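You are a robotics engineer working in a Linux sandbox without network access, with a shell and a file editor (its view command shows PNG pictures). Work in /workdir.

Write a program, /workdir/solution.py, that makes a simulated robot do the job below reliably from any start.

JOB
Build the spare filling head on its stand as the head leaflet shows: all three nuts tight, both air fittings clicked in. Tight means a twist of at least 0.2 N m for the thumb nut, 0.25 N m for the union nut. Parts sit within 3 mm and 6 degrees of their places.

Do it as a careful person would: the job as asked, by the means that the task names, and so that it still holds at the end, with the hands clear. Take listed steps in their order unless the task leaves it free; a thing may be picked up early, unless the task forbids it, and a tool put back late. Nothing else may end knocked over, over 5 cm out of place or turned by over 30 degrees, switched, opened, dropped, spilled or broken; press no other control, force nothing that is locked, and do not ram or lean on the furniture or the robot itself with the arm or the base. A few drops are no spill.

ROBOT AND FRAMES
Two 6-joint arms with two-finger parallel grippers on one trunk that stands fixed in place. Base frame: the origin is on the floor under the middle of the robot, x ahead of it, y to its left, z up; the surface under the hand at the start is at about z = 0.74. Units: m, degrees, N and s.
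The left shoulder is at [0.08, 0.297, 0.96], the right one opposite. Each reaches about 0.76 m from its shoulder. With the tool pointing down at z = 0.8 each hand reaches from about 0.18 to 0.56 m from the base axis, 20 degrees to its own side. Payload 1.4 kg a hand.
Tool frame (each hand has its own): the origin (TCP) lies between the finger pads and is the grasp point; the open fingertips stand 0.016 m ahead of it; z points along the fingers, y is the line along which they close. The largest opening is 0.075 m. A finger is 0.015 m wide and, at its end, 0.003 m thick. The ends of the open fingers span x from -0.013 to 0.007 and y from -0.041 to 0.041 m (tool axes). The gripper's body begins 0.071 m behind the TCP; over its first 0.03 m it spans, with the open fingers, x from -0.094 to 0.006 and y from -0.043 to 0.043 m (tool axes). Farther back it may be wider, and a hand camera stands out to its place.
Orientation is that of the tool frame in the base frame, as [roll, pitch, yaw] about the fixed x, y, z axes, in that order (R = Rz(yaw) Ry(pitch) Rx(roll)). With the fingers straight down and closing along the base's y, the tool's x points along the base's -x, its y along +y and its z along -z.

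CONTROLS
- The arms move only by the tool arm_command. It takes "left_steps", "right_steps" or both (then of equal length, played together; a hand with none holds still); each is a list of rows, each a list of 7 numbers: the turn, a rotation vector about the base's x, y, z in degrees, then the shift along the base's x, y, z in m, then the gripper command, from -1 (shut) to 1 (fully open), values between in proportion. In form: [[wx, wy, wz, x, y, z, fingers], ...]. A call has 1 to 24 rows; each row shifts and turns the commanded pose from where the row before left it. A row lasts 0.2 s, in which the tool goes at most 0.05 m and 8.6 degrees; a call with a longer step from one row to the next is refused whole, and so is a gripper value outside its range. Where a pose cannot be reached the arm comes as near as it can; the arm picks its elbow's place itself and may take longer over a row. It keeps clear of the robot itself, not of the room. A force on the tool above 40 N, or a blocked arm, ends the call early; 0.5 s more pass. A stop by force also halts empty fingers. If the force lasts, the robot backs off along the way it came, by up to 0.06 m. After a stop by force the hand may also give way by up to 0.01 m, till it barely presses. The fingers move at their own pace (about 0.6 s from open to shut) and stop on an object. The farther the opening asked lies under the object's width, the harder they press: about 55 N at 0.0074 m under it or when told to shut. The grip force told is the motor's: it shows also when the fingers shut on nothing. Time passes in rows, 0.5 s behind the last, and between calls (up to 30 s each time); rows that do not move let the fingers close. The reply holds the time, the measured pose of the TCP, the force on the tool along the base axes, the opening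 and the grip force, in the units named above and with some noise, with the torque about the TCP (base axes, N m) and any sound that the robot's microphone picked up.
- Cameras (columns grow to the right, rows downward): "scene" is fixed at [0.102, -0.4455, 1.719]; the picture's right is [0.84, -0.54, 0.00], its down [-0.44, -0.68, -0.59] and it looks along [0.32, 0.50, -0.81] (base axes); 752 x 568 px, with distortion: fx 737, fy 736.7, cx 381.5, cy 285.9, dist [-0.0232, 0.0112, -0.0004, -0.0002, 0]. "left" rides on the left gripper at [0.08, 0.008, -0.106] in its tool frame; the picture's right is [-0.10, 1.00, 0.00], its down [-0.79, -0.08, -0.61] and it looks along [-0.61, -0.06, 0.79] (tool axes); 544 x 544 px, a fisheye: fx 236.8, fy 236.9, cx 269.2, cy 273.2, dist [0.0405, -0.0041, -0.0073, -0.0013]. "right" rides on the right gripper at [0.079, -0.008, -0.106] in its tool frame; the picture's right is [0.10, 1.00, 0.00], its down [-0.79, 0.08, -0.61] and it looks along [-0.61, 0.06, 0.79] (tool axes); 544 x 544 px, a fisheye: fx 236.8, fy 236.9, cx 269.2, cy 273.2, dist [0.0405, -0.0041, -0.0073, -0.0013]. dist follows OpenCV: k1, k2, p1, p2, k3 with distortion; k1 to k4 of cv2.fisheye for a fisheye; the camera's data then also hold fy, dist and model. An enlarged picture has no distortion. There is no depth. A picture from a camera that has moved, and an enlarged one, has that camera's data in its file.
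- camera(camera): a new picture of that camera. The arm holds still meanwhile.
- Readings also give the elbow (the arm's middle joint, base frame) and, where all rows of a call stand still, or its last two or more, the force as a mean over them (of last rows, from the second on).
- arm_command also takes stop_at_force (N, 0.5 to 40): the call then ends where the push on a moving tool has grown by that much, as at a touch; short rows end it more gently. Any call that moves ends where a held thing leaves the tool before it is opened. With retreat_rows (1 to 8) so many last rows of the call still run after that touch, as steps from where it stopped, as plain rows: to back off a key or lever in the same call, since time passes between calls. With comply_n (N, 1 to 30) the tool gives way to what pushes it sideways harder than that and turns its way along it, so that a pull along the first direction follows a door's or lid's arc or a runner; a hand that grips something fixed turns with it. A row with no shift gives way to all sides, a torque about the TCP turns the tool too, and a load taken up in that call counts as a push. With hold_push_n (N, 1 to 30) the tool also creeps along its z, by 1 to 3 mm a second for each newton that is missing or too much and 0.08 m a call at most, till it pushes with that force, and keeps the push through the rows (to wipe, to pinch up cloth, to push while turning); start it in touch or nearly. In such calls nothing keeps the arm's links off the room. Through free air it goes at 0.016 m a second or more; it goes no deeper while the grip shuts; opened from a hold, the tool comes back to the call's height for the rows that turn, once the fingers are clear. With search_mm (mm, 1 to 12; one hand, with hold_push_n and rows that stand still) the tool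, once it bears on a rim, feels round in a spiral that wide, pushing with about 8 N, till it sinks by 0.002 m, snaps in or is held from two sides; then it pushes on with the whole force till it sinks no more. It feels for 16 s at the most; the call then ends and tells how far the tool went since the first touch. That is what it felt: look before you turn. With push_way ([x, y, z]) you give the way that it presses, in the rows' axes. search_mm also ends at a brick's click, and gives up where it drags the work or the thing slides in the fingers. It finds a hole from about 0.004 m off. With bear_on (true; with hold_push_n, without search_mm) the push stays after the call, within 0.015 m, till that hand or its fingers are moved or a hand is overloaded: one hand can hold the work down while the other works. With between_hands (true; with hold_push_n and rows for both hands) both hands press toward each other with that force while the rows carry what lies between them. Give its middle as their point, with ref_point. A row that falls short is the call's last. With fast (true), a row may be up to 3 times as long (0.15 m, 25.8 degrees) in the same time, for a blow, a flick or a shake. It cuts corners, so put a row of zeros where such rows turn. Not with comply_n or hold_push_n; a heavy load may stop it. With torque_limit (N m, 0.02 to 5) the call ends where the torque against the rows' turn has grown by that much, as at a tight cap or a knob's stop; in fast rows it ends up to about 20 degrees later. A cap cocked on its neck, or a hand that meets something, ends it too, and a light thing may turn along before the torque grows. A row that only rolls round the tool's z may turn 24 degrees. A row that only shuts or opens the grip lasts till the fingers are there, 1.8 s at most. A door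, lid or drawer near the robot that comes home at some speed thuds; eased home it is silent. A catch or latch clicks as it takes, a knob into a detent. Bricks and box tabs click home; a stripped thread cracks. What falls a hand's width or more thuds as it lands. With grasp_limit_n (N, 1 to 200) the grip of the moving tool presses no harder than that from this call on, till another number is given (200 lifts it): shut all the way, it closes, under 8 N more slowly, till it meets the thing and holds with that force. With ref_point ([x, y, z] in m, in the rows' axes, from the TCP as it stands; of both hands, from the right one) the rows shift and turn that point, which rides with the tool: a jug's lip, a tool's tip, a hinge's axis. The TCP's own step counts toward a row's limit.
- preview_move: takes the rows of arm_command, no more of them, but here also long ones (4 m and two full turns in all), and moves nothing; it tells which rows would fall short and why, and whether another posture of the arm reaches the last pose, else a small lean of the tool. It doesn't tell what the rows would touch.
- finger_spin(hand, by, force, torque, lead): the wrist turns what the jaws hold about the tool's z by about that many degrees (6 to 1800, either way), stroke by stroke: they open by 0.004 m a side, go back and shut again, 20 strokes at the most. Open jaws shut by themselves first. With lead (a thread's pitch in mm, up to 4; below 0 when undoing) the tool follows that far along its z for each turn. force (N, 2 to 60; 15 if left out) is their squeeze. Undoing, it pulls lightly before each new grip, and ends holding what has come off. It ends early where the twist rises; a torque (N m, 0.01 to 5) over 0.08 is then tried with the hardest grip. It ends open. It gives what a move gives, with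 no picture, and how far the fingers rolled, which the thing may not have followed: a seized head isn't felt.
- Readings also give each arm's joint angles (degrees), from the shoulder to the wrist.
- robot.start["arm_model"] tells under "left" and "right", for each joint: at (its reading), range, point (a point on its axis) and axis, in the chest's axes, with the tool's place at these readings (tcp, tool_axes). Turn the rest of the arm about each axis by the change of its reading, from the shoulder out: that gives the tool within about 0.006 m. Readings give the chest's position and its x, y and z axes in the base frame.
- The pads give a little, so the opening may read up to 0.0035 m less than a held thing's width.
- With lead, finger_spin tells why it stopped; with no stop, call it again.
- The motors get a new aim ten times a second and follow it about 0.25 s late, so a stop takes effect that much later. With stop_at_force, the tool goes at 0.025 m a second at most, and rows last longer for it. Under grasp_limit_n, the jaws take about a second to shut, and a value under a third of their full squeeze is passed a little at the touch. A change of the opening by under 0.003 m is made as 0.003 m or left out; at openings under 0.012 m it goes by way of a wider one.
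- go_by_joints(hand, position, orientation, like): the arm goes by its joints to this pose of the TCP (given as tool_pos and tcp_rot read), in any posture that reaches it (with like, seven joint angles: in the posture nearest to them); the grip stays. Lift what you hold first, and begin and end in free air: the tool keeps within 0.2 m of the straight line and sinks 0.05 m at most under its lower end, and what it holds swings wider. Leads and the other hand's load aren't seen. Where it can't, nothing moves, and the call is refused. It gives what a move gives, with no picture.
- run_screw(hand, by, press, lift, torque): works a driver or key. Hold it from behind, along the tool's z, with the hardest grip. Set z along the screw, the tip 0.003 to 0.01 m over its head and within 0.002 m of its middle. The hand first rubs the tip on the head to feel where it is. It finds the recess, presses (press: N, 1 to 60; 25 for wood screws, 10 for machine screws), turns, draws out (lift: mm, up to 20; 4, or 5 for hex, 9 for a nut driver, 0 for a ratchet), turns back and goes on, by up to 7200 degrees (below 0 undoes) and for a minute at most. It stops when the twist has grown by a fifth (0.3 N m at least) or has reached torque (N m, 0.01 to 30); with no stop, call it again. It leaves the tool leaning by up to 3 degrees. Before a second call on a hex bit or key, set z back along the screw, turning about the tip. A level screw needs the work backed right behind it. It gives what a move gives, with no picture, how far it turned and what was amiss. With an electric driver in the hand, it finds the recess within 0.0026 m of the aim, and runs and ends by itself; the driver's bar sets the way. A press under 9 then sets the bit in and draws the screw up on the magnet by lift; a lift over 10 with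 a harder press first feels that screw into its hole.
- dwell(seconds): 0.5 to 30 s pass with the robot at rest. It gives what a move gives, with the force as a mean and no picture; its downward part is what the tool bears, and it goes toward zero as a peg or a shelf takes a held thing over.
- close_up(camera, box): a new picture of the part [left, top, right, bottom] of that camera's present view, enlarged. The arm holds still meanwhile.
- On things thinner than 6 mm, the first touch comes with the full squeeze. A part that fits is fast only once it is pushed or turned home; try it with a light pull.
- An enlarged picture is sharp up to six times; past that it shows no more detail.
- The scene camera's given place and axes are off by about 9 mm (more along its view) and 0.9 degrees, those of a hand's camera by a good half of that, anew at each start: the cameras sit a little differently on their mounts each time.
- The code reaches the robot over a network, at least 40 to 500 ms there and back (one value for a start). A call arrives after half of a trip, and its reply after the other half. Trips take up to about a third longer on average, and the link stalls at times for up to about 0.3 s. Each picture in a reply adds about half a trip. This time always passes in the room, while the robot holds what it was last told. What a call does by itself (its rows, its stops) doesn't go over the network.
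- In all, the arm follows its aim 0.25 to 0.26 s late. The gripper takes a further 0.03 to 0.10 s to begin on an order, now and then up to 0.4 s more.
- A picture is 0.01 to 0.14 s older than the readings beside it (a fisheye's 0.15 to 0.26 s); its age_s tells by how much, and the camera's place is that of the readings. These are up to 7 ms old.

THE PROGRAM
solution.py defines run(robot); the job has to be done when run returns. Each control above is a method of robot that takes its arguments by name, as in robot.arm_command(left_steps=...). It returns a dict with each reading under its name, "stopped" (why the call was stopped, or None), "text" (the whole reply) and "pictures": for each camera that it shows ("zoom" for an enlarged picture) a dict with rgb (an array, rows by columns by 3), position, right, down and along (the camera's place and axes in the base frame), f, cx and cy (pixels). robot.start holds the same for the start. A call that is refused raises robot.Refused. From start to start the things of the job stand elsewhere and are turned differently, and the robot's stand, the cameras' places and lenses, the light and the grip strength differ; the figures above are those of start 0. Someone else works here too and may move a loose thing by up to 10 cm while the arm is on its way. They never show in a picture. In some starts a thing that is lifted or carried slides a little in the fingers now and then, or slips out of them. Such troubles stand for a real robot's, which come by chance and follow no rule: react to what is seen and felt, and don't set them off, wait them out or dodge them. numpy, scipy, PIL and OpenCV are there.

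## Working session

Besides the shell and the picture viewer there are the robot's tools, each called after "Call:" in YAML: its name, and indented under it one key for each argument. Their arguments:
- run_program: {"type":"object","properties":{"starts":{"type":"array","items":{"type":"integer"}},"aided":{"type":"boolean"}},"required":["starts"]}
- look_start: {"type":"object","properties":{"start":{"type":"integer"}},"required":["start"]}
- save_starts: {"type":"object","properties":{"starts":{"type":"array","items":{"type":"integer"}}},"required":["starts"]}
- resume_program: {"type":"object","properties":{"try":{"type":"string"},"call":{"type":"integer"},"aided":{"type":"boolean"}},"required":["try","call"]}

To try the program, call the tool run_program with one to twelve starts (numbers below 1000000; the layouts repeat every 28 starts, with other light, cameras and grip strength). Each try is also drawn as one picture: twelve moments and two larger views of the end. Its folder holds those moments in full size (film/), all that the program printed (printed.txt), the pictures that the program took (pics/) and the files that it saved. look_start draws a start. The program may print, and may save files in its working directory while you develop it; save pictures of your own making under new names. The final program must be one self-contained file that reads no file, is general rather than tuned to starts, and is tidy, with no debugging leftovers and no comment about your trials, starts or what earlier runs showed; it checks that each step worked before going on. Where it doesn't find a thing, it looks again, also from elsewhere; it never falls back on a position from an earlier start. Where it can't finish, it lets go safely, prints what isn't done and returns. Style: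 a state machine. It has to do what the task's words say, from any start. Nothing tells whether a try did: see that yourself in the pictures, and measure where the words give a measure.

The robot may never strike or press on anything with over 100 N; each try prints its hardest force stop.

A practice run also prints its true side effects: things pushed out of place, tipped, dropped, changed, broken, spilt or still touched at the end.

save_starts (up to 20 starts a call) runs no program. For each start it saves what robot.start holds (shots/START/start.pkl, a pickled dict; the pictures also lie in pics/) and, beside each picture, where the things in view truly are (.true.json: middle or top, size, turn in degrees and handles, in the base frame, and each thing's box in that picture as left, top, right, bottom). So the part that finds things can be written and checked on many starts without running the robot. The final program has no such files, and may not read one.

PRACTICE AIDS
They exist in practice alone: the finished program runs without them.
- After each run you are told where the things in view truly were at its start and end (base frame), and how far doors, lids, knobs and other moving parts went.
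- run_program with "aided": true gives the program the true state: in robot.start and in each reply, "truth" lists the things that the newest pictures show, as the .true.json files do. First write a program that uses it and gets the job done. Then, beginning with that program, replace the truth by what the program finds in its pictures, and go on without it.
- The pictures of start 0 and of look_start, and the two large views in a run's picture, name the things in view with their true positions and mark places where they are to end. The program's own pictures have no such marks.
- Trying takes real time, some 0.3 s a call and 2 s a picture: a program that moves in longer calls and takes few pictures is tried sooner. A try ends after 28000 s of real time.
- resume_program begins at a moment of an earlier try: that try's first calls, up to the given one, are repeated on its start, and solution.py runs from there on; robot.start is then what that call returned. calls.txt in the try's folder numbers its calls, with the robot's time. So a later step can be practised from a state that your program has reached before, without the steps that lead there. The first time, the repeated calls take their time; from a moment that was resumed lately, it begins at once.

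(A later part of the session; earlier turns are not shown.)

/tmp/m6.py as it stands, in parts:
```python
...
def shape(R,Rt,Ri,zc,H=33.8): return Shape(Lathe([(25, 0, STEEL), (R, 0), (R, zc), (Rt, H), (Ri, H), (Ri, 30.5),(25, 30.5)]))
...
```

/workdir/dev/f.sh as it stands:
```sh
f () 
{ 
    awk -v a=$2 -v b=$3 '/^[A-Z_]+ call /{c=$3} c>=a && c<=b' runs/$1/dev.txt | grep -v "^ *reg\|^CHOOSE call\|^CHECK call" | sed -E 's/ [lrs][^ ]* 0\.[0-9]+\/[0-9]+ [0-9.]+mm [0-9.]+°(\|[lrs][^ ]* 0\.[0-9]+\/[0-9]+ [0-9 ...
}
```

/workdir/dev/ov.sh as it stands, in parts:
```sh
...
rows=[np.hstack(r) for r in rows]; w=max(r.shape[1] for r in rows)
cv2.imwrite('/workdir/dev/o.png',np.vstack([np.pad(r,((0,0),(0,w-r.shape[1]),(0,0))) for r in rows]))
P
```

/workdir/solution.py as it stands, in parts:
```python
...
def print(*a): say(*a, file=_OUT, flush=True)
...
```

```bash
cd /workdir; . dev/f.sh; f 053_start101 100 230 170 | head -60; cat src/*.py > solution.py; python dev/lint.py 1; awk 'length>120' solution.py; python -B -c "import solution; print('ok')"; grep -c "pickle\|TEST\|spy" solution.py; cp -r src /tmp/src_054; cp solution.py /tmp/solution_054.py
```

```text
REACH call 102 t 122.7 cpu 1 buffer left final cost 0.4 tilt 20
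  eye_on #1 True sup 0.75 1.08/175 [-0.57 -0.92 -0.44] [0.15 0.34 0.01] 
GRASP call 106 t 127.0 cpu 2
   settle left True [ 0.25 -0.78 -2.17] -> [ 0.07 -0.79  0.16] [0.15 0.05 0.22] 1.0s
  eye_on #2 True sup 0.72 1.07/249 [-0.15  0.49  0.11] [ 0.23  0.02 -0.  ] 
   settle left True [-0.08 -0.31  0.27] -> [-0.08 -0.31  0.27] [0.38 0.08 0.22] 0.0s
   fingers [ 0 11] 20.7 11.0
CARRY call 112 t 137.1 cpu 2
   TEST cut
   TEST refused left
   TEST refused right
CARRY: the left arm fell short
RECOVER call 114 t 141.8 cpu 2
CARRY call 114 t 141.8 cpu 2
   TEST refused left
   TEST retaken left
SET_DOWN call 117 t 147.8 cpu 2
  eye_on #3 True sup 0.79 1.12/220 [-0.05  0.57 -0.12] [ 2.32  0.59 -0.  ] 
   press [1.5] [] F [-1.7, -0.6, 2.2] off [-248.25 -130.73  -77.85] [1.4  0.63 0.  ] 
RELEASE call 119 t 151.2 cpu 2
   fingers [0.03] 32.5 0.0
REACH call 122 t 155.5 cpu 3 buffer left final cost 0.8 tilt 20
  eye_on #4 True sup 0.76 1.09/175 [ 0.78 -0.39 -0.01] [-0.1  -0.03  0.01] 
GRASP call 127 t 160.4 cpu 3
   settle left True [ 0.67  0.5  -2.11] -> [-0.39  0.34 -0.44] [-0.32  0.33 -0.04] 2.0s
  eye_on #5 True sup 0.74 1.10/317 [-0.38  1.58 -0.28] [ 0.39  0.28 -0.01] 
   settle left True [-0.76  1.91 -0.72] -> [-0.52  0.86 -0.19] [-0.02 -0.75 -0.07] 2.1s
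   fingers [ 0 11] 20.4 11.4
CARRY call 136 t 173.6 cpu 4
INSERT call 139 t 182.4 cpu 4
   TEST retaken right
  measure #6 sup 0.69 0.88/222 moved [ 0.36 -1.14  0.55] [ 0.02 -0.86  0.02] off [-0.87 -2.42 44.33] [-0.22 -0.74  0.  ] 
   settle left True [ 1.41  3.36 -3.45] -> [-0.23 -0.36 -0.61] [-0.76  0.34 -0.52] 5.0s
  measure #7 sup 0.70 0.88/219 moved [-0.19 -0.1  -0.1 ] [-0.05  0.01  0.  ] off [ 0.57  1.19 41.39] [ 0.71 -0.32  0.  ] 
   press [1] [0.] F [-2.2, 1.7, 0.9] off [-0.28 -0.42 29.43] [-0.51  0.38 -0.  ] 
   press [2] [0.] F [-1.5, -0.1, 5.9] off [-1.05  0.29 -1.03] [0.07 0.07 0.  ] 
RELEASE call 152 t 196.9 cpu 5
   fingers [0.03] 33.3 0.1
  checked #8 buffer sup 0.61 0.90/305 off [-0.25 -0.46 -0.29] [-0.72 -0.71 -0.  ] 
REACH call 158 t 200.7 cpu 7 buffer left stage [ 30. -97.   0.] cost 2.3 tilt 10
  eye_on #9 True sup 0.80 1.10/100 [-0.78 -0.87 -2.86] [ 0.42 -0.12 -0.04] 
GRASP call 163 t 209.0 cpu 8
   settle left True [ 0.56 -1.27 -0.99] -> [ 0.03  0.63 -1.19] [ 0.33  0.04 -0.18] 1.0s
  eye_on blind
   settle left True [ 0.03  0.63 -1.19] -> [ 0.03  0.63 -1.19] [ 0.33  0.04 -0.18] 0.0s
   fingers [ 0 11] 20.7 10.7
CARRY call 168 t 218.3 cpu 8
SET_DOWN call 172 t 232.4 cpu 9
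  eye_on #10 True sup 0.78 1.10/165 [0.57 0.66 1.82] [ 1.47 -1.52  0.01] 
   press [1.5] [] F [-5.3, 6.6, 3.4] off [-83.32 -95.22 -76.77] [ 0.72 -0.4  -0.  ] 
RELEASE call 174 t 235.3 cpu 9
   fingers [0.03] 32.5 0.0
REACH call 177 t 239.2 cpu 9 buffer right final cost 0.4 tilt 20
  eye_on #11 True sup 0.73 1.06/222 [-6.32 -2.9   0.06] [0.68 0.33 0.06] 
GRASP call 186 t 260.8 cpu 10
   settle right True [ 0.45  0.47 -2.68] -> [ 0.26  0.18 -0.  ] [ 0.23  0.02 -0.07] 1.0s
  eye_on #12 True sup 0.75 1.09/222 [-0.24  0.35  0.36] [ 0.32 -0.31 -0.  ] 
   settle right True [0.01 0.51 0.36] -> [0.01 0.51 0.36] [ 0.55 -0.29 -0.07] 0.0s
   fingers [ 0 11] 20.7 8.2
CARRY call 192 t 270.6 cpu 11
ok
0
```

Call:
run_program:
  starts: [117,118,119,121,122,123]

```text
start 117: the program ran to its end; ended at 2702 s after 1743 calls; force stops 0; side effects: none; picture: runs/054_start117/film.png
truly, at the start (base frame, m): drip dish middle [0.755, -0.233, 0.749], turned -78.0 degrees; buffer middle [0.398, 0.483, 0.746], turned 99.0 degrees; buffer middle [0.44, -0.147, 0.746], turned -40.0 degrees; carrier plate middle [0.297, 0.119, 0.748], turned 88.0 degrees; valve body middle [0.518, -0.063, 0.779], turned 124.0 degrees; nozzle liner middle [0.717, 0.499, 0.791], turned -65.0 degrees; valve stem middle [0.363, 0.295, 0.789], turned -54.0 degrees; valve spring middle [0.447, -0.228, 0.753], turned 75.0 degrees; valve gasket middle [0.355, -0.17, 0.75], turned -90.0 degrees; air cylinder middle [0.369, -0.267, 0.764], turned -114.0 degrees; cap gripper middle [0.43, 0.17, 0.78], turned -6.0 degrees; photo eye middle [0.541, 0.485, 0.763], turned -175.0 degrees; thumb nut middle [0.442, 0.094, 0.75], turned -120.0 degrees; thumb nut middle [0.534, -0.295, 0.75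], turned -35.0 degrees; union nut middle [0.395, 0.004, 0.757], turned -58.0 degrees; blue air fitting middle [0.62, 0.443, 0.748], turned 125.0 degrees
truly, at the end (base frame, m): drip dish middle [0.515, 0.085, 0.757], turned -90.0 degrees; buffer middle [0.515, 0.005, 0.824], turned -2.0 degrees; buffer middle [0.516, 0.234, 0.824], turned 2.0 degrees; carrier plate middle [0.515, 0.12, 0.838], turned -90.0 degrees; valve body middle [0.515, 0.085, 0.824], turned 89.0 degrees; air cylinder middle [0.515, 0.085, 0.893], turned -86.0 degrees; cap gripper middle [0.516, 0.156, 0.822], turned -90.0 degrees; photo eye middle [0.516, 0.2, 0.843], turned 103.0 degrees; thumb nut middle [0.515, 0.235, 0.85], turned -80.0 degrees; thumb nut middle [0.515, 0.005, 0.85], turned 158.0 degrees; union nut middle [0.515, 0.085, 0.871], turned -53.0 degrees; blue air fitting middle [0.515, 0.085, 0.923], turned -123.0 degrees; black air fitting middle [0.516, 0.156, 0.868], turned -146.0 degrees; tap plunger middle [0.375, -0.465, 0.758], turned -90.0 degrees; tap body middle [0.375, -0.537, 0.774], turned 0.0 degrees
REACH: the buffer has been moved
GRASP: the left arm stopped in row 7 (left hand): the arm was blocked (hand on something outside); the commanded pose is now the measured one
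REACH: the black air fitting is not where it seemed to be
CARRY: the left arm stopped in row 5 (left hand): the held thing left the tool; the commanded pose is now the measured one
CARRY: the left arm stopped in row 5 (left hand): the held thing left the tool; the commanded pose is now the measured one
CHECK: the thumb nut is not seen in its place
The filling head is built.

start 118: the program ran to its end; ended at 1942 s after 1155 calls; force stops 0; side effects: none; picture: runs/054_start118/film.png
truly, at the start (base frame, m): drip dish middle [0.586, -0.404, 0.749], turned 4.0 degrees; buffer middle [0.45, -0.267, 0.746], turned -121.0 degrees; buffer middle [0.604, 0.027, 0.746], turned 175.0 degrees; carrier plate middle [0.312, -0.039, 0.748], turned -85.0 degrees; valve body middle [0.689, -0.333, 0.779], turned -9.0 degrees; nozzle liner middle [0.314, 0.333, 0.791], turned -127.0 degrees; valve stem middle [0.559, 0.334, 0.789], turned 94.0 degrees; valve spring middle [0.465, -0.482, 0.753], turned 23.0 degrees; valve gasket middle [0.355, -0.32, 0.75], turned -90.0 degrees; air cylinder middle [0.419, -0.197, 0.764], turned 124.0 degrees; cap gripper middle [0.288, 0.171, 0.78], turned -172.0 degrees; photo eye middle [0.573, -0.033, 0.763], turned -35.0 degrees; thumb nut middle [0.345, -0.239, 0.75], turned 0.0 degrees; thumb nut middle [0.417, -0.106, 0.75], turned 40.0 degrees; union nut middle [0.583, -0.268, 0.757], turned -178.0 degrees; blue air fitting middle [0.405, 0.014, 0.748], turned 176.0 degrees
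truly, at the end (base frame, m): drip dish middle [0.514, -0.065, 0.757], turned 90.0 degrees; buffer middle [0.516, 0.085, 0.824], turned 153.0 degrees; carrier plate middle [0.514, -0.031, 0.838], turned -90.0 degrees; valve body middle [0.514, -0.066, 0.824], turned 89.0 degrees; nozzle liner middle [0.515, -0.066, 0.824], turned 155.0 degrees; air cylinder middle [0.514, -0.066, 0.893], turned 139.0 degrees; cap gripper middle [0.515, 0.005, 0.822], turned 90.0 degrees; photo eye middle [0.515, 0.05, 0.843], turned -1.0 degrees; thumb nut middle [0.515, -0.145, 0.85], turned 8.0 degrees; thumb nut middle [0.515, 0.085, 0.85], turned 54.0 degrees; union nut middle [0.514, -0.066, 0.871], turned -153.0 degrees; blue air fitting middle [0.514, -0.066, 0.923], turned 135.0 degrees; black air fitting middle [0.515, 0.005, 0.868], turned 170.0 degrees; tap plunger middle [0.375, -0.615, 0.758], turned -90.0 degrees
CHECK: the valve body is 1.5 mm and 7 degrees off
The filling head is built.

start 119: the program ran to its end; ended at 2501 s after 1374 calls; force stops 0; side effects: none; picture: runs/054_start119/film.png
truly, at the start (base frame, m): drip dish middle [0.476, -0.222, 0.749], turned 39.0 degrees; buffer middle [0.345, 0.453, 0.746], turned 12.0 degrees; buffer middle [0.368, 0.134, 0.746], turned 177.0 degrees; carrier plate middle [0.267, 0.088, 0.748], turned -97.0 degrees; valve body middle [0.594, -0.263, 0.779], turned -75.0 degrees; nozzle liner middle [0.456, 0.426, 0.791], turned 126.0 degrees; valve stem middle [0.29, 0.426, 0.789], turned -73.0 degrees; valve spring middle [0.395, 0.002, 0.753], turned -57.0 degrees; valve gasket middle [0.305, -0.22, 0.75], turned -90.0 degrees; air cylinder middle [0.514, -0.397, 0.764], turned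 -88.0 degrees; cap gripper middle [0.56, 0.209, 0.78], turned 18.0 degrees; photo eye middle [0.403, 0.179, 0.763], turned 158.0 degrees; thumb nut middle [0.402, 0.08, 0.75], turned -105.0 degrees; thumb nut middle [0.549, 0.004, 0.75], turned -163.0 degrees; union nut middle [0.287, -0.13, 0.757], turned -142.0 degrees; blue air fitting middle [0.421, 0.305, 0.755], turned -56.0 degrees
truly, at the end (base frame, m): drip dish middle [0.464, 0.035, 0.757], turned 90.0 degrees; buffer middle [0.465, -0.046, 0.824], turned -60.0 degrees; carrier plate middle [0.465, 0.07, 0.838], turned -90.0 degrees; valve body middle [0.465, 0.035, 0.824], turned -91.0 degrees; nozzle liner middle [0.465, 0.036, 0.824], turned 84.0 degrees; air cylinder middle [0.465, 0.036, 0.893], turned -35.0 degrees; cap gripper middle [0.466, 0.106, 0.822], turned -90.0 degrees; photo eye middle [0.466, 0.15, 0.843], turned 104.0 degrees; thumb nut middle [0.465, -0.045, 0.85], turned -138.0 degrees; thumb nut middle [0.465, 0.185, 0.85], turned -136.0 degrees; union nut middle [0.465, 0.035, 0.871], turned -122.0 degrees; blue air fitting middle [0.465, 0.036, 0.923], turned -88.0 degrees; black air fitting middle [0.466, 0.106, 0.868], turned 85.0 degrees; tap plunger middle [0.325, -0.515, 0.758], turned -90.0 degrees; tap body middle [0.325, -0.587, 0.774], turned 0.0 degrees; tap plunger middle [0.395, -0.515, 0.758], turned -90.0 degrees
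REACH: the valve body has been moved
CHECK: the valve spring is 1.8 mm and 1 degrees off
The filling head is built.

start 121: the program ran to its end; ended at 2336 s after 1214 calls; force stops 0; side effects: none; picture: runs/054_start121/film.png
truly, at the start (base frame, m): drip dish middle [0.453, -0.392, 0.749], turned -146.0 degrees; buffer middle [0.296, 0.407, 0.746], turned -114.0 degrees; carrier plate middle [0.309, 0.013, 0.748], turned -83.0 degrees; valve body middle [0.649, -0.417, 0.779], turned -33.0 degrees; nozzle liner middle [0.521, 0.015, 0.799], turned 143.0 degrees; valve stem middle [0.603, 0.149, 0.789], turned -118.0 degrees; valve spring middle [0.592, -0.167, 0.753], turned -70.0 degrees; valve gasket middle [0.355, -0.27, 0.75], turned -90.0 degrees; air cylinder middle [0.562, -0.325, 0.764], turned -2.0 degrees; cap gripper middle [0.325, 0.286, 0.78], turned -70.0 degrees; photo eye middle [0.456, 0.063, 0.763], turned 158.0 degrees; thumb nut middle [0.412, 0.185, 0.75], turned 156.0 degrees; thumb nut middle [0.526, 0.171, 0.75], turned 9.0 degrees; union nut middle [0.508, -0.234, 0.757], turned -72.0 degrees; blue air fitting middle [0.416, 0.127, 0.748], turned -103.0 degrees; black air fitting middle [0.295, 0.202, 0.747], turned -119.0 degrees
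truly, at the end (base frame, m): drip dish middle [0.515, -0.014, 0.757], turned -90.0 degrees; carrier plate middle [0.514, 0.02, 0.838], turned -90.0 degrees; valve body middle [0.514, -0.015, 0.824], turned 89.0 degrees; air cylinder middle [0.514, -0.015, 0.893], turned 23.0 degrees; cap gripper middle [0.514, 0.056, 0.822], turned -90.0 degrees; photo eye middle [0.515, 0.101, 0.843], turned -155.0 degrees; thumb nut middle [0.515, 0.135, 0.85], turned -140.0 degrees; thumb nut middle [0.515, -0.095, 0.85], turned 55.0 degrees; union nut middle [0.514, -0.015, 0.871], turned -88.0 degrees; blue air fitting middle [0.514, -0.015, 0.923], turned 149.0 degrees; black air fitting middle [0.514, 0.056, 0.868], turned 150.0 degrees; tap plunger middle [0.375, -0.565, 0.758], turned -90.0 degrees; tap body middle [0.375, -0.637, 0.774], turned 0.0 degrees
REACH: the nozzle liner has been moved
The filling head is built.

start 122: the program ran to its end; ended at 2370 s after 1389 calls; force stops 0; side effects: none; picture: runs/054_start122/film.png
truly, at the start (base frame, m): drip dish middle [0.47, -0.422, 0.749], turned -132.0 degrees; buffer middle [0.337, 0.381, 0.746], turned 5.0 degrees; buffer middle [0.442, 0.102, 0.746], turned 91.0 degrees; carrier plate middle [0.326, 0.056, 0.748], turned -96.0 degrees; valve body middle [0.472, -0.201, 0.779], turned 100.0 degrees; nozzle liner middle [0.544, 0.173, 0.791], turned 96.0 degrees; valve stem middle [0.575, 0.026, 0.789], turned 139.0 degrees; valve spring middle [0.408, -0.342, 0.753], turned -68.0 degrees; valve gasket middle [0.355, -0.27, 0.75], turned -90.0 degrees; air cylinder middle [0.56, -0.281, 0.764], turned 89.0 degrees; cap gripper middle [0.737, 0.284, 0.78], turned -100.0 degrees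; photo eye middle [0.615, 0.137, 0.763], turned 57.0 degrees; thumb nut middle [0.571, -0.221, 0.75], turned 110.0 degrees; thumb nut middle [0.289, -0.363, 0.75], turned 56.0 degrees; union nut middle [0.326, -0.161, 0.757], turned 167.0 degrees; blue air fitting middle [0.599, 0.242, 0.748], turned 53.0 degrees
truly, at the end (base frame, m): drip dish middle [0.514, -0.015, 0.757], turned -90.0 degrees; buffer middle [0.515, 0.135, 0.824], turned 117.0 degrees; carrier plate middle [0.515, 0.02, 0.838], turned -90.0 degrees; valve body middle [0.515, -0.015, 0.824], turned 89.0 degrees; air cylinder middle [0.514, -0.015, 0.893], turned 117.0 degrees; cap gripper middle [0.515, 0.056, 0.822], turned -90.0 degrees; photo eye middle [0.514, 0.1, 0.843], turned 19.0 degrees; thumb nut middle [0.515, 0.135, 0.85], turned 92.0 degrees; thumb nut middle [0.515, -0.095, 0.85], turned 146.0 degrees; union nut middle [0.515, -0.015, 0.871], turned 175.0 degrees; blue air fitting middle [0.514, -0.015, 0.923], turned -133.0 degrees; black air fitting middle [0.515, 0.056, 0.868], turned -151.0 degrees; tap plunger middle [0.375, -0.565, 0.758], turned -90.0 degrees; tap body middle [0.375, -0.637, 0.774], turned 0.0 degrees
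REACH: the drip dish has been moved
The filling head is built.

start 123: the simulator could not run this start; take another
```

```bash
cd /workdir; cmp solution.py /tmp/solution_054.py && echo same; ls -la --time-style=full-iso runs/054_start*/ | grep -v "^total" | cut -c1-120 | head -70; free -m; uptime; ps aux --sort=-%cpu | head -5 | cut -c1-200
```

```text
same
runs/054_start117/:
drwxr-xr-x   4 agent agent    4096 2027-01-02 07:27:51.841644264 +0000 .
drwxr-xr-x 195 agent agent    4096 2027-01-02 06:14:44.281483902 +0000 ..
-rw-r--r--   1 agent agent   41214 1970-01-01 00:00:00.000000000 +0000 calls.txt
drwxr-xr-x   2 agent agent    4096 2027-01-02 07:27:51.733644260 +0000 film
-rw-r--r--   1 agent agent 1253883 1970-01-01 00:00:00.000000000 +0000 film.png
drwxr-xr-x   2 agent agent   40960 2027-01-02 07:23:56.631344863 +0000 pics
-rw-r--r--   1 agent agent     552 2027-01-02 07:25:38.502297501 +0000 printed.txt
-rw-r--r--   1 agent agent  145657 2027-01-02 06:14:38.279504930 +0000 solution.py

runs/054_start118/:
drwxr-xr-x   4 agent agent    4096 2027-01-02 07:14:06.561614100 +0000 .
drwxr-xr-x 195 agent agent    4096 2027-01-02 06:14:44.281483902 +0000 ..
-rw-r--r--   1 agent agent   27214 1970-01-01 00:00:00.000000000 +0000 calls.txt
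drwxr-xr-x   2 agent agent    4096 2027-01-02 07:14:06.485614097 +0000 film
-rw-r--r--   1 agent agent 1313995 1970-01-01 00:00:00.000000000 +0000 film.png
drwxr-xr-x   2 agent agent   20480 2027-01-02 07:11:19.694936550 +0000 pics
-rw-r--r--   1 agent agent      77 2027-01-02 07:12:10.697367090 +0000 printed.txt
-rw-r--r--   1 agent agent  145657 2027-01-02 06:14:44.284429612 +0000 solution.py

runs/054_start119/:
drwxr-xr-x   4 agent agent    4096 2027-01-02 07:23:17.653634242 +0000 .
drwxr-xr-x 195 agent agent    4096 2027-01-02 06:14:44.281483902 +0000 ..
-rw-r--r--   1 agent agent   32679 1970-01-01 00:00:00.000000000 +0000 calls.txt
drwxr-xr-x   2 agent agent    4096 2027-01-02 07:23:17.557634239 +0000 film
-rw-r--r--   1 agent agent 1288735 1970-01-01 00:00:00.000000000 +0000 film.png
drwxr-xr-x   2 agent agent   32768 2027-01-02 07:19:50.308620165 +0000 pics
-rw-r--r--   1 agent agent     116 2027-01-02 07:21:27.744674537 +0000 printed.txt
-rw-r--r--   1 agent agent  145657 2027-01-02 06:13:53.256581813 +0000 solution.py

runs/054_start121/:
drwxr-xr-x   4 agent agent    4096 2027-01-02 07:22:55.097633418 +0000 .
drwxr-xr-x 195 agent agent    4096 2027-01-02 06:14:44.281483902 +0000 ..
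-rw-r--r--   1 agent agent   28705 1970-01-01 00:00:00.000000000 +0000 calls.txt
drwxr-xr-x   2 agent agent    4096 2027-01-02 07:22:55.021633415 +0000 film
-rw-r--r--   1 agent agent 1337337 1970-01-01 00:00:00.000000000 +0000 film.png
drwxr-xr-x   2 agent agent   24576 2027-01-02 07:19:37.531234896 +0000 pics
-rw-r--r--   1 agent agent      66 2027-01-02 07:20:39.029628445 +0000 printed.txt
-rw-r--r--   1 agent agent  145657 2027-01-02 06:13:45.626667348 +0000 solution.py

runs/054_start122/:
drwxr-xr-x   4 agent agent    4096 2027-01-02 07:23:10.769633991 +0000 .
drwxr-xr-x 195 agent agent    4096 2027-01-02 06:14:44.281483902 +0000 ..
-rw-r--r--   1 agent agent   33157 1970-01-01 00:00:00.000000000 +0000 calls.txt
drwxr-xr-x   2 agent agent    4096 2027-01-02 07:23:10.681633987 +0000 film
-rw-r--r--   1 agent agent 1288280 1970-01-01 00:00:00.000000000 +0000 film.png
drwxr-xr-x   2 agent agent   28672 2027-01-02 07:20:02.253231793 +0000 pics
-rw-r--r--   1 agent agent      63 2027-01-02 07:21:13.848734175 +0000 printed.txt
-rw-r--r--   1 agent agent  145657 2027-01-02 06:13:51.208209686 +0000 solution.py

runs/054_start123/:
drwxr-xr-x   4 agent agent   4096 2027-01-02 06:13:53.377482041 +0000 .
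drwxr-xr-x 195 agent agent   4096 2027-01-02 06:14:44.281483902 +0000 ..
drwxr-xr-x   2 agent agent 131072 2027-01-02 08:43:55.077251603 +0000 .link
drwxr-xr-x   2 agent agent  65536 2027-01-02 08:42:26.730503249 +0000 pics
-rw-r--r--   1 agent agent   1618 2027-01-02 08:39:48.525802035 +0000 printed.txt
-rw-r--r--   1 agent agent 145657 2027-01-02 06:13:53.057687925 +0000 solution.py
               total        used        free      shared  buff/cache   available
Mem:            3984         362        3609          13         245        3622
Swap:              0           0           0
 21:26:17 up 1 day,  6:57,  0 users,  load average: 0.00, 0.00, 0.00
USER       PID %CPU %MEM    VSZ   RSS TTY      STAT START   TIME COMMAND
root         1  0.4  0.3  65928 13980 ?        S<Ll Jan01   8:41 /process_api --firecracker-init --addr 0.0.0.0:2024 --max-ws-buffer-size 32768 --block-local-connections --log-vsock-port 5002 --contro
root        43  0.0  0.0      0     0 ?        SN   Jan01   0:14 [khugepaged]
root        15  0.0  0.0      0     0 ?        I    Jan01   0:10 [rcu_preempt]
```

View /workdir/runs/054_start117/film.png

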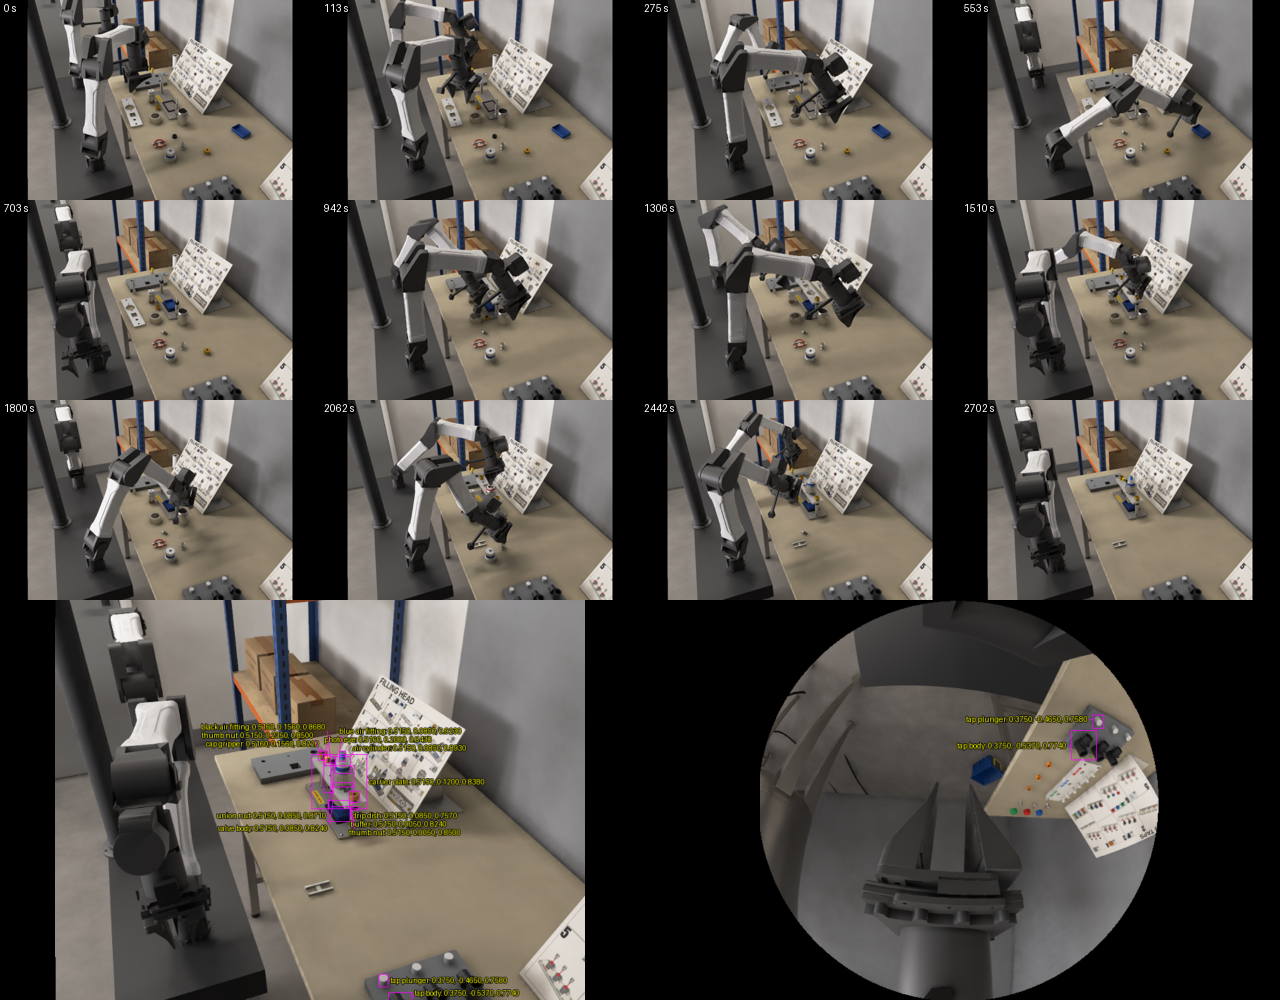

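```bash
cd /workdir/runs/054_start123; cat printed.txt; ls pics | wc -l; ls -t --time-style=full-iso -l pics | grep png | awk '{print $7, $9}' | cut -c1-8,19- | awk 'NR<=12 || NR%60==0' | tr '\n' ';'
```

```text
REACH: the carrier plate has been moved
GRASP: the left arm stopped in row 7 (left hand): the held thing left the tool; the commanded pose is now the measured one
GRASP: the fingers do not get to the black air fitting
GRASP: the left arm stopped in row 6 (left hand): the arm was blocked (hand on something outside); the commanded pose is now the measured one
GRASP: the left arm stopped in row 7 (left hand): the arm was blocked (hand on something outside); the commanded pose is now the measured one
INSERT: the valve stem is not seen where it should be
INSERT: the valve stem is not seen where it should be
REACH: the valve stem is not where it seemed to be
INSERT: the valve stem is not seen where it should be
INSERT: the valve stem is not seen where it should be
INSERT: the valve stem has missed its seat
CARRY: no free way for the right arm
CARRY: no free way for the right arm
CARRY: no free way for the right arm
CARRY: no free way for the right arm
CARRY: no free way for the right arm
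INSERT: the valve stem is not seen where it should be
INSERT: the valve stem is not seen where it should be
REACH: the valve stem is not where it seemed to be
CARRY: the left arm stopped in row 6 (left hand): the held thing left the tool; the commanded pose is now the measured one
GRASP: the left arm stopped in row 9 (left hand): the held thing left the tool; the commanded pose is now the measured one
INSERT: the valve stem is not seen where it should be
INSERT: the valve stem is not seen where it should be
INSERT: the valve stem is not seen where it should be
INSERT: the valve stem is not seen where it should be
1652
00:00:00 000_left.png;00:00:00 000_right.png;00:00:00 000_scene.png;00:00:00 010_scene.png;00:00:00 014_left.png;00:00:00 015_zoom.png;00:00:00 017_left.png;00:00:00 019_left.png;00:00:00 021_zoom.png;00:00:00 024_left.png;00:00:00 025_zoom.png;00:00:00 028_left.png;00:00:00 1013_zoom.png;00:00:00 1100_zoom.png;00:00:00 1231_zoom.png;00:00:00 136_zoom.png;00:00:00 1504_zoom.png;00:00:00 1632_right.png;00:00:00 1743_zoom.png;00:00:00 1844_zoom.png;00:00:00 1923_right.png;00:00:00 2169_zoom.png;00:00:00 333_zoom.png;00:00:00 434_zoom.png;00:00:00 635_scene.png;
```

```bash
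cd /workdir/runs/054_start123; ls pics/*.png | sed 's/pics\///;s/.png//' | sort -n | awk -F_ '$1>1000{printf "%s%s ", $1, substr($2,1,1)}' | fold -w 4000; echo; cat pics/2169_zoom.json | head -c 600; cat > /tmp/sheet.py <<'E'
import sys,glob,cv2,numpy as np
d=sys.argv[1]; S=int(sys.argv[2]); cols=int(sys.argv[3]); ims=[]
for n in sys.argv[4:]:
    f=(glob.glob(f'{d}/pics/{n}_*.png')+glob.glob(f'{d}/pics/{int(n):03d}_*.png'))[0]
    im=cv2.imread(f); h,w=im.shape[:2]; k=S/max(h,w); im=cv2.resize(im,None,fx=k,fy=k,interpolation=cv2.INTER_AREA)
    c=np.zeros((S,S,3),np.uint8); c[:im.shape[0],:im.shape[1]]=im[:S,:S]; cv2.putText(c,str(n),(4,16),0,0.55,(0,255,255),2); ims.append(c)
while len(ims)%cols: ims.append(ims[0]*0)
cv2.imwrite('/workdir/dev/o.png',np.vstack([np.hstack(ims[i:i+cols]) for i in range(0,len(ims),cols)]))
E
```

```text
1001z 1003z 1004z 1007z 1008z 1013z 1014z 1018z 1019z 1026z 1027z 1032l 1033s 1034z 1047s 1048z 1049z 1050z 1051z 1053l 1054z 1055z 1056z 1057z 1059l 1060z 1061z 1062z 1063z 1065l 1066z 1067z 1068z 1069z 1071l 1072z 1073z 1074z 1075z 1078r 1079z 1080z 1081z 1082z 1084r 1085z 1086z 1087z 1088z 1090r 1091z 1092z 1093z 1094z 1096r 1097z 1098z 1099z 1100z 1103l 1104s 1105z 1130s 1131z 1132z 1133z 1134z 1136l 1137z 1138z 1139z 1140z 1142l 1143z 1144z 1145z 1146z 1148l 1149z 1150z 1151z 1152z 1154l 1155z 1156z 1157z 1158z 1161r 1162z 1163z 1164z 1165z 1167r 1168z 1169z 1170z 1171z 1173r 1174z 1175z 1176z 1177z 1179r 1180z 1181z 1182z 1183z 1186l 1187s 1231z 1242r 1243s 1244z 1249z 1258z 1259z 1261z 1262z 1264z 1265z 1270z 1271z 1273z 1274z 1276z 1277z 1279z 1280z 1287z 1288z 1290l 1291s 1292z 1295z 1307z 1308z 1319z 1320z 1325z 1326z 1331z 1338l 1339s 1340z 1346s 1347z 1348z 1349z 1350z 1352l 1353z 1354z 1355z 1357l 1358z 1359z 1360z 1361z 1363l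 1364z 1365z 1366z 1367z 1369l 1370z 1371z 1372z 1373z 1376r 1377z 1378z 1379z 1380z 1382r 1383z 1384z 1385z 1386z 1388r 1389z 1390z 1391z 1392z 1394r 1395z 1396z 1397z 1398z 1400l 1401s 1402z 1404z 1414z 1424r 1425s 1426z 1430z 1439z 1440z 1441z 1453z 1454z 1455z 1459z 1460z 1461z 1466z 1473r 1474s 1475z 1480z 1491z 1492z 1504z 1505z 1517z 1518z 1530z 1531z 1544z 1556z 1568z 1569z 1583s 1584z 1585z 1586z 1587z 1589l 1590z 1591z 1592z 1593z 1595l 1596z 1597z 1598z 1599z 1601l 1602z 1603z 1604z 1605z 1607l 1608z 1609z 1610z 1611z 1614r 1615z 1616z 1617z 1618z 1620r 1621z 1622z 1623z 1624z 1626r 1627z 1628z 1629z 1630z 1632r 1633z 1634z 1635z 1636z 1638l 1639s 1640z 1648z 1658z 1659z 1671z 1672z 1677z 1678z 1679z 1685z 1696l 1697s 1698z 1703s 1704z 1705z 1706z 1707z 1709l 1710z 1711z 1712z 1714l 1715z 1716z 1717z 1718z 1720l 1721z 1722z 1723z 1724z 1726l 1727z 1728z 1729z 1730z 1733r 1734z 1735z 1736z 1737z 1739r 1740z 1741z 1742z 1743z 1745r 1746z 1747z 1748z 1749z 1751r 1752z 1753z 1754z 1755z 1757l 1758s 1759z 1774z 1782l 1783s 1784z 1786z 1804s 1805z 1806z 1807z 1808z 1810l 1811z 1812z 1813z 1815l 1816z 1817z 1818z 1819z 1821l 1822z 1823z 1824z 1825z 1827l 1828z 1829z 1830z 1831z 1834r 1835z 1836z 1837z 1838z 1840r 1841z 1842z 1843z 1844z 1846r 1847z 1848z 1849z 1850z 1852r 1853z 1854z 1855z 1856z 1858l 1859s 1860z 1862z 1875s 1876z 1877z 1878z 1879z 1881l 1882z 1883z 1884z 1885z 1887l 1888z 1889z 1890z 1891z 1893l 1894z 1895z 1896z 1897z 1899l 1900z 1901z 1902z 1903z 1906r 1907z 1908z 1909z 1910z 1912r 1913z 1914z 1915z 1916z 1918r 1919z 1920z 1921z 1923r 1924z 1925z 1926z 1927z 1929l 1930s 1931z 1934z 1947z 1948z 1949z 1961z 1962z 1963z 1967z 1968z 1969z 1976z 1986r 1987s 1988z 1993z 2007z 2008z 2009z 2021z 2022z 2023z 2035z 2036z 2037z 2049z 2050z 2051z 2063z 2064z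 2065z 2078z 2079z 2080z 2092z 2093z 2094z 2112z 2113z 2125z 2126z 2127z 2139z 2140z 2141z 2153z 2154z 2155z 2168z 2169z 2170z 2182z 2183z 2184z 2202z 2203z 2215z 2216z 2220z 2221z 2222z 2230z 2241l 2242s 2243z 2246z 2257z 2258z 2259z 
{"position": [0.5058, 0.0078, 0.8758], "right": [-0.9633, 0.257, -0.0772], "down": [-0.2251, -0.6166, 0.7544], "along": [0.1462, 0.7441, 0.6518], "f": 126.8, "cx": 271.8, "cy": 271.8, "age_s": 0.202}
```

```bash
cd /workdir; python /tmp/sheet.py runs/054_start123 300 6 1402 1404 1414 1426 1430 1439 1440 1441 1453 1454 1455 1459 1460 1461 1466 1475 1480 1491 1492 1504 1505 1517 1518 1530 1531 1544 1556 1568 1569 1583
```

```text
(no output)
```

View /workdir/dev/o.png

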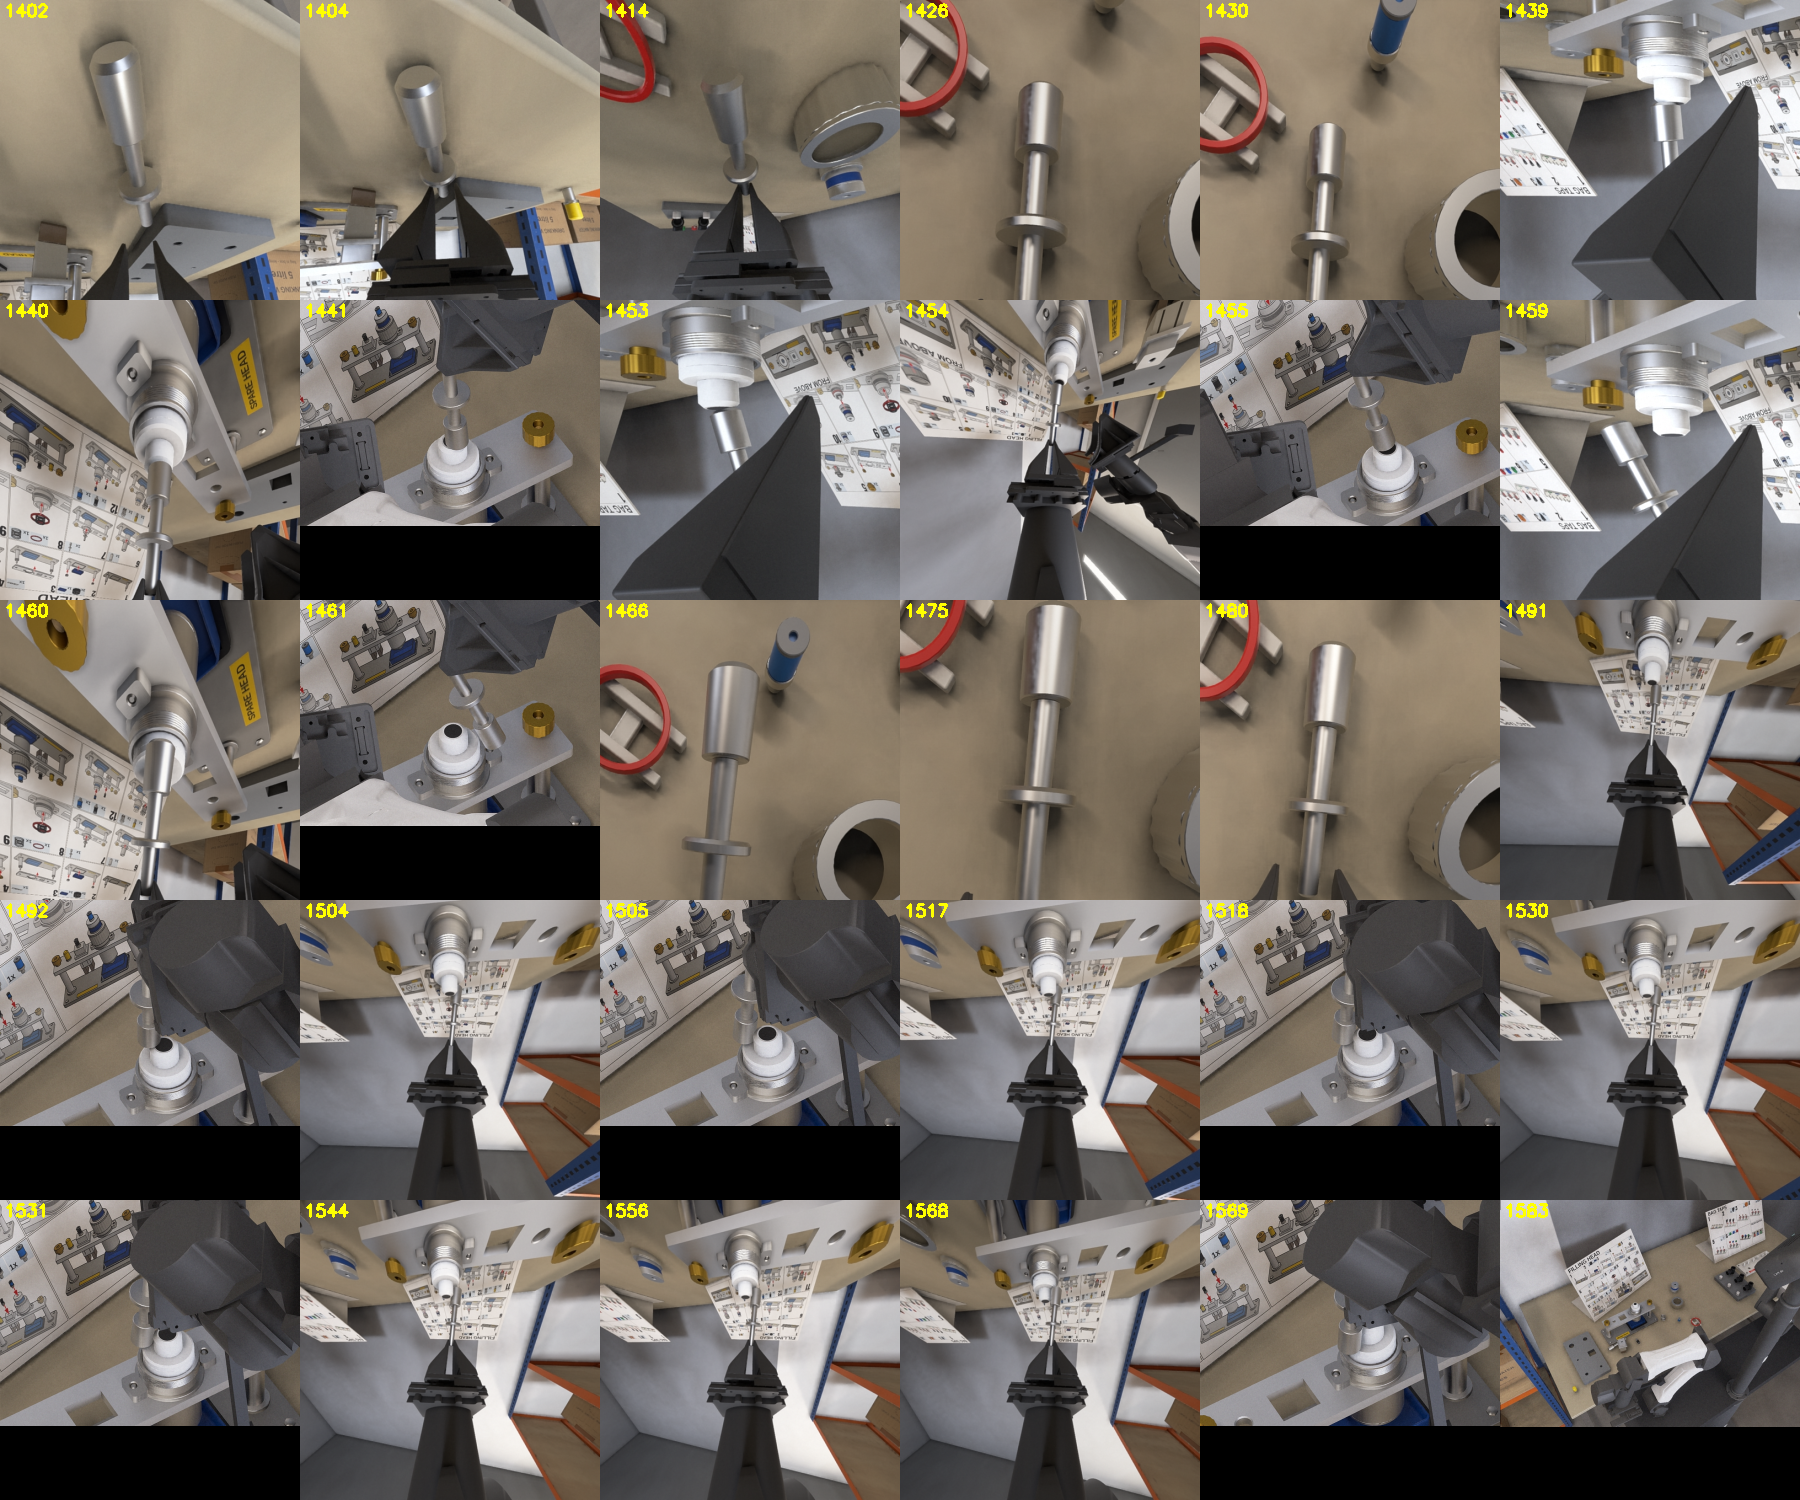

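```bash
cd /workdir; python /tmp/sheet.py runs/054_start123 300 6 0 1187 1231 1242 1243 1244 1249 1258 1259 1261 1262 1264 1265 1270 1271 1273 1274 1276 1277 1279 1280 1287 1288 1292; grep -n "class Sighting" -A62 src/d_view.py
```

```text
309:class Sighting(Match):
310-    """A match of one part, which its colours have to bear out too."""
311-
312-    def __init__(self, views, part, others):
313-        super().__init__(views, [part], others)
314-        self.first, self.judges = part.T, [PALETTE.judge(view, part, others) for view, _ in self.samples]
315-
316-    @property
317-    def T(self):
318-        return self.M @ self.first
319-
320-    def refine(self, spread, reaches):
321-        super().refine(spread, reaches)
322-        self.credit += 0.4 * np.mean([judge(self.T) for judge in self.judges])
323-        return self
```

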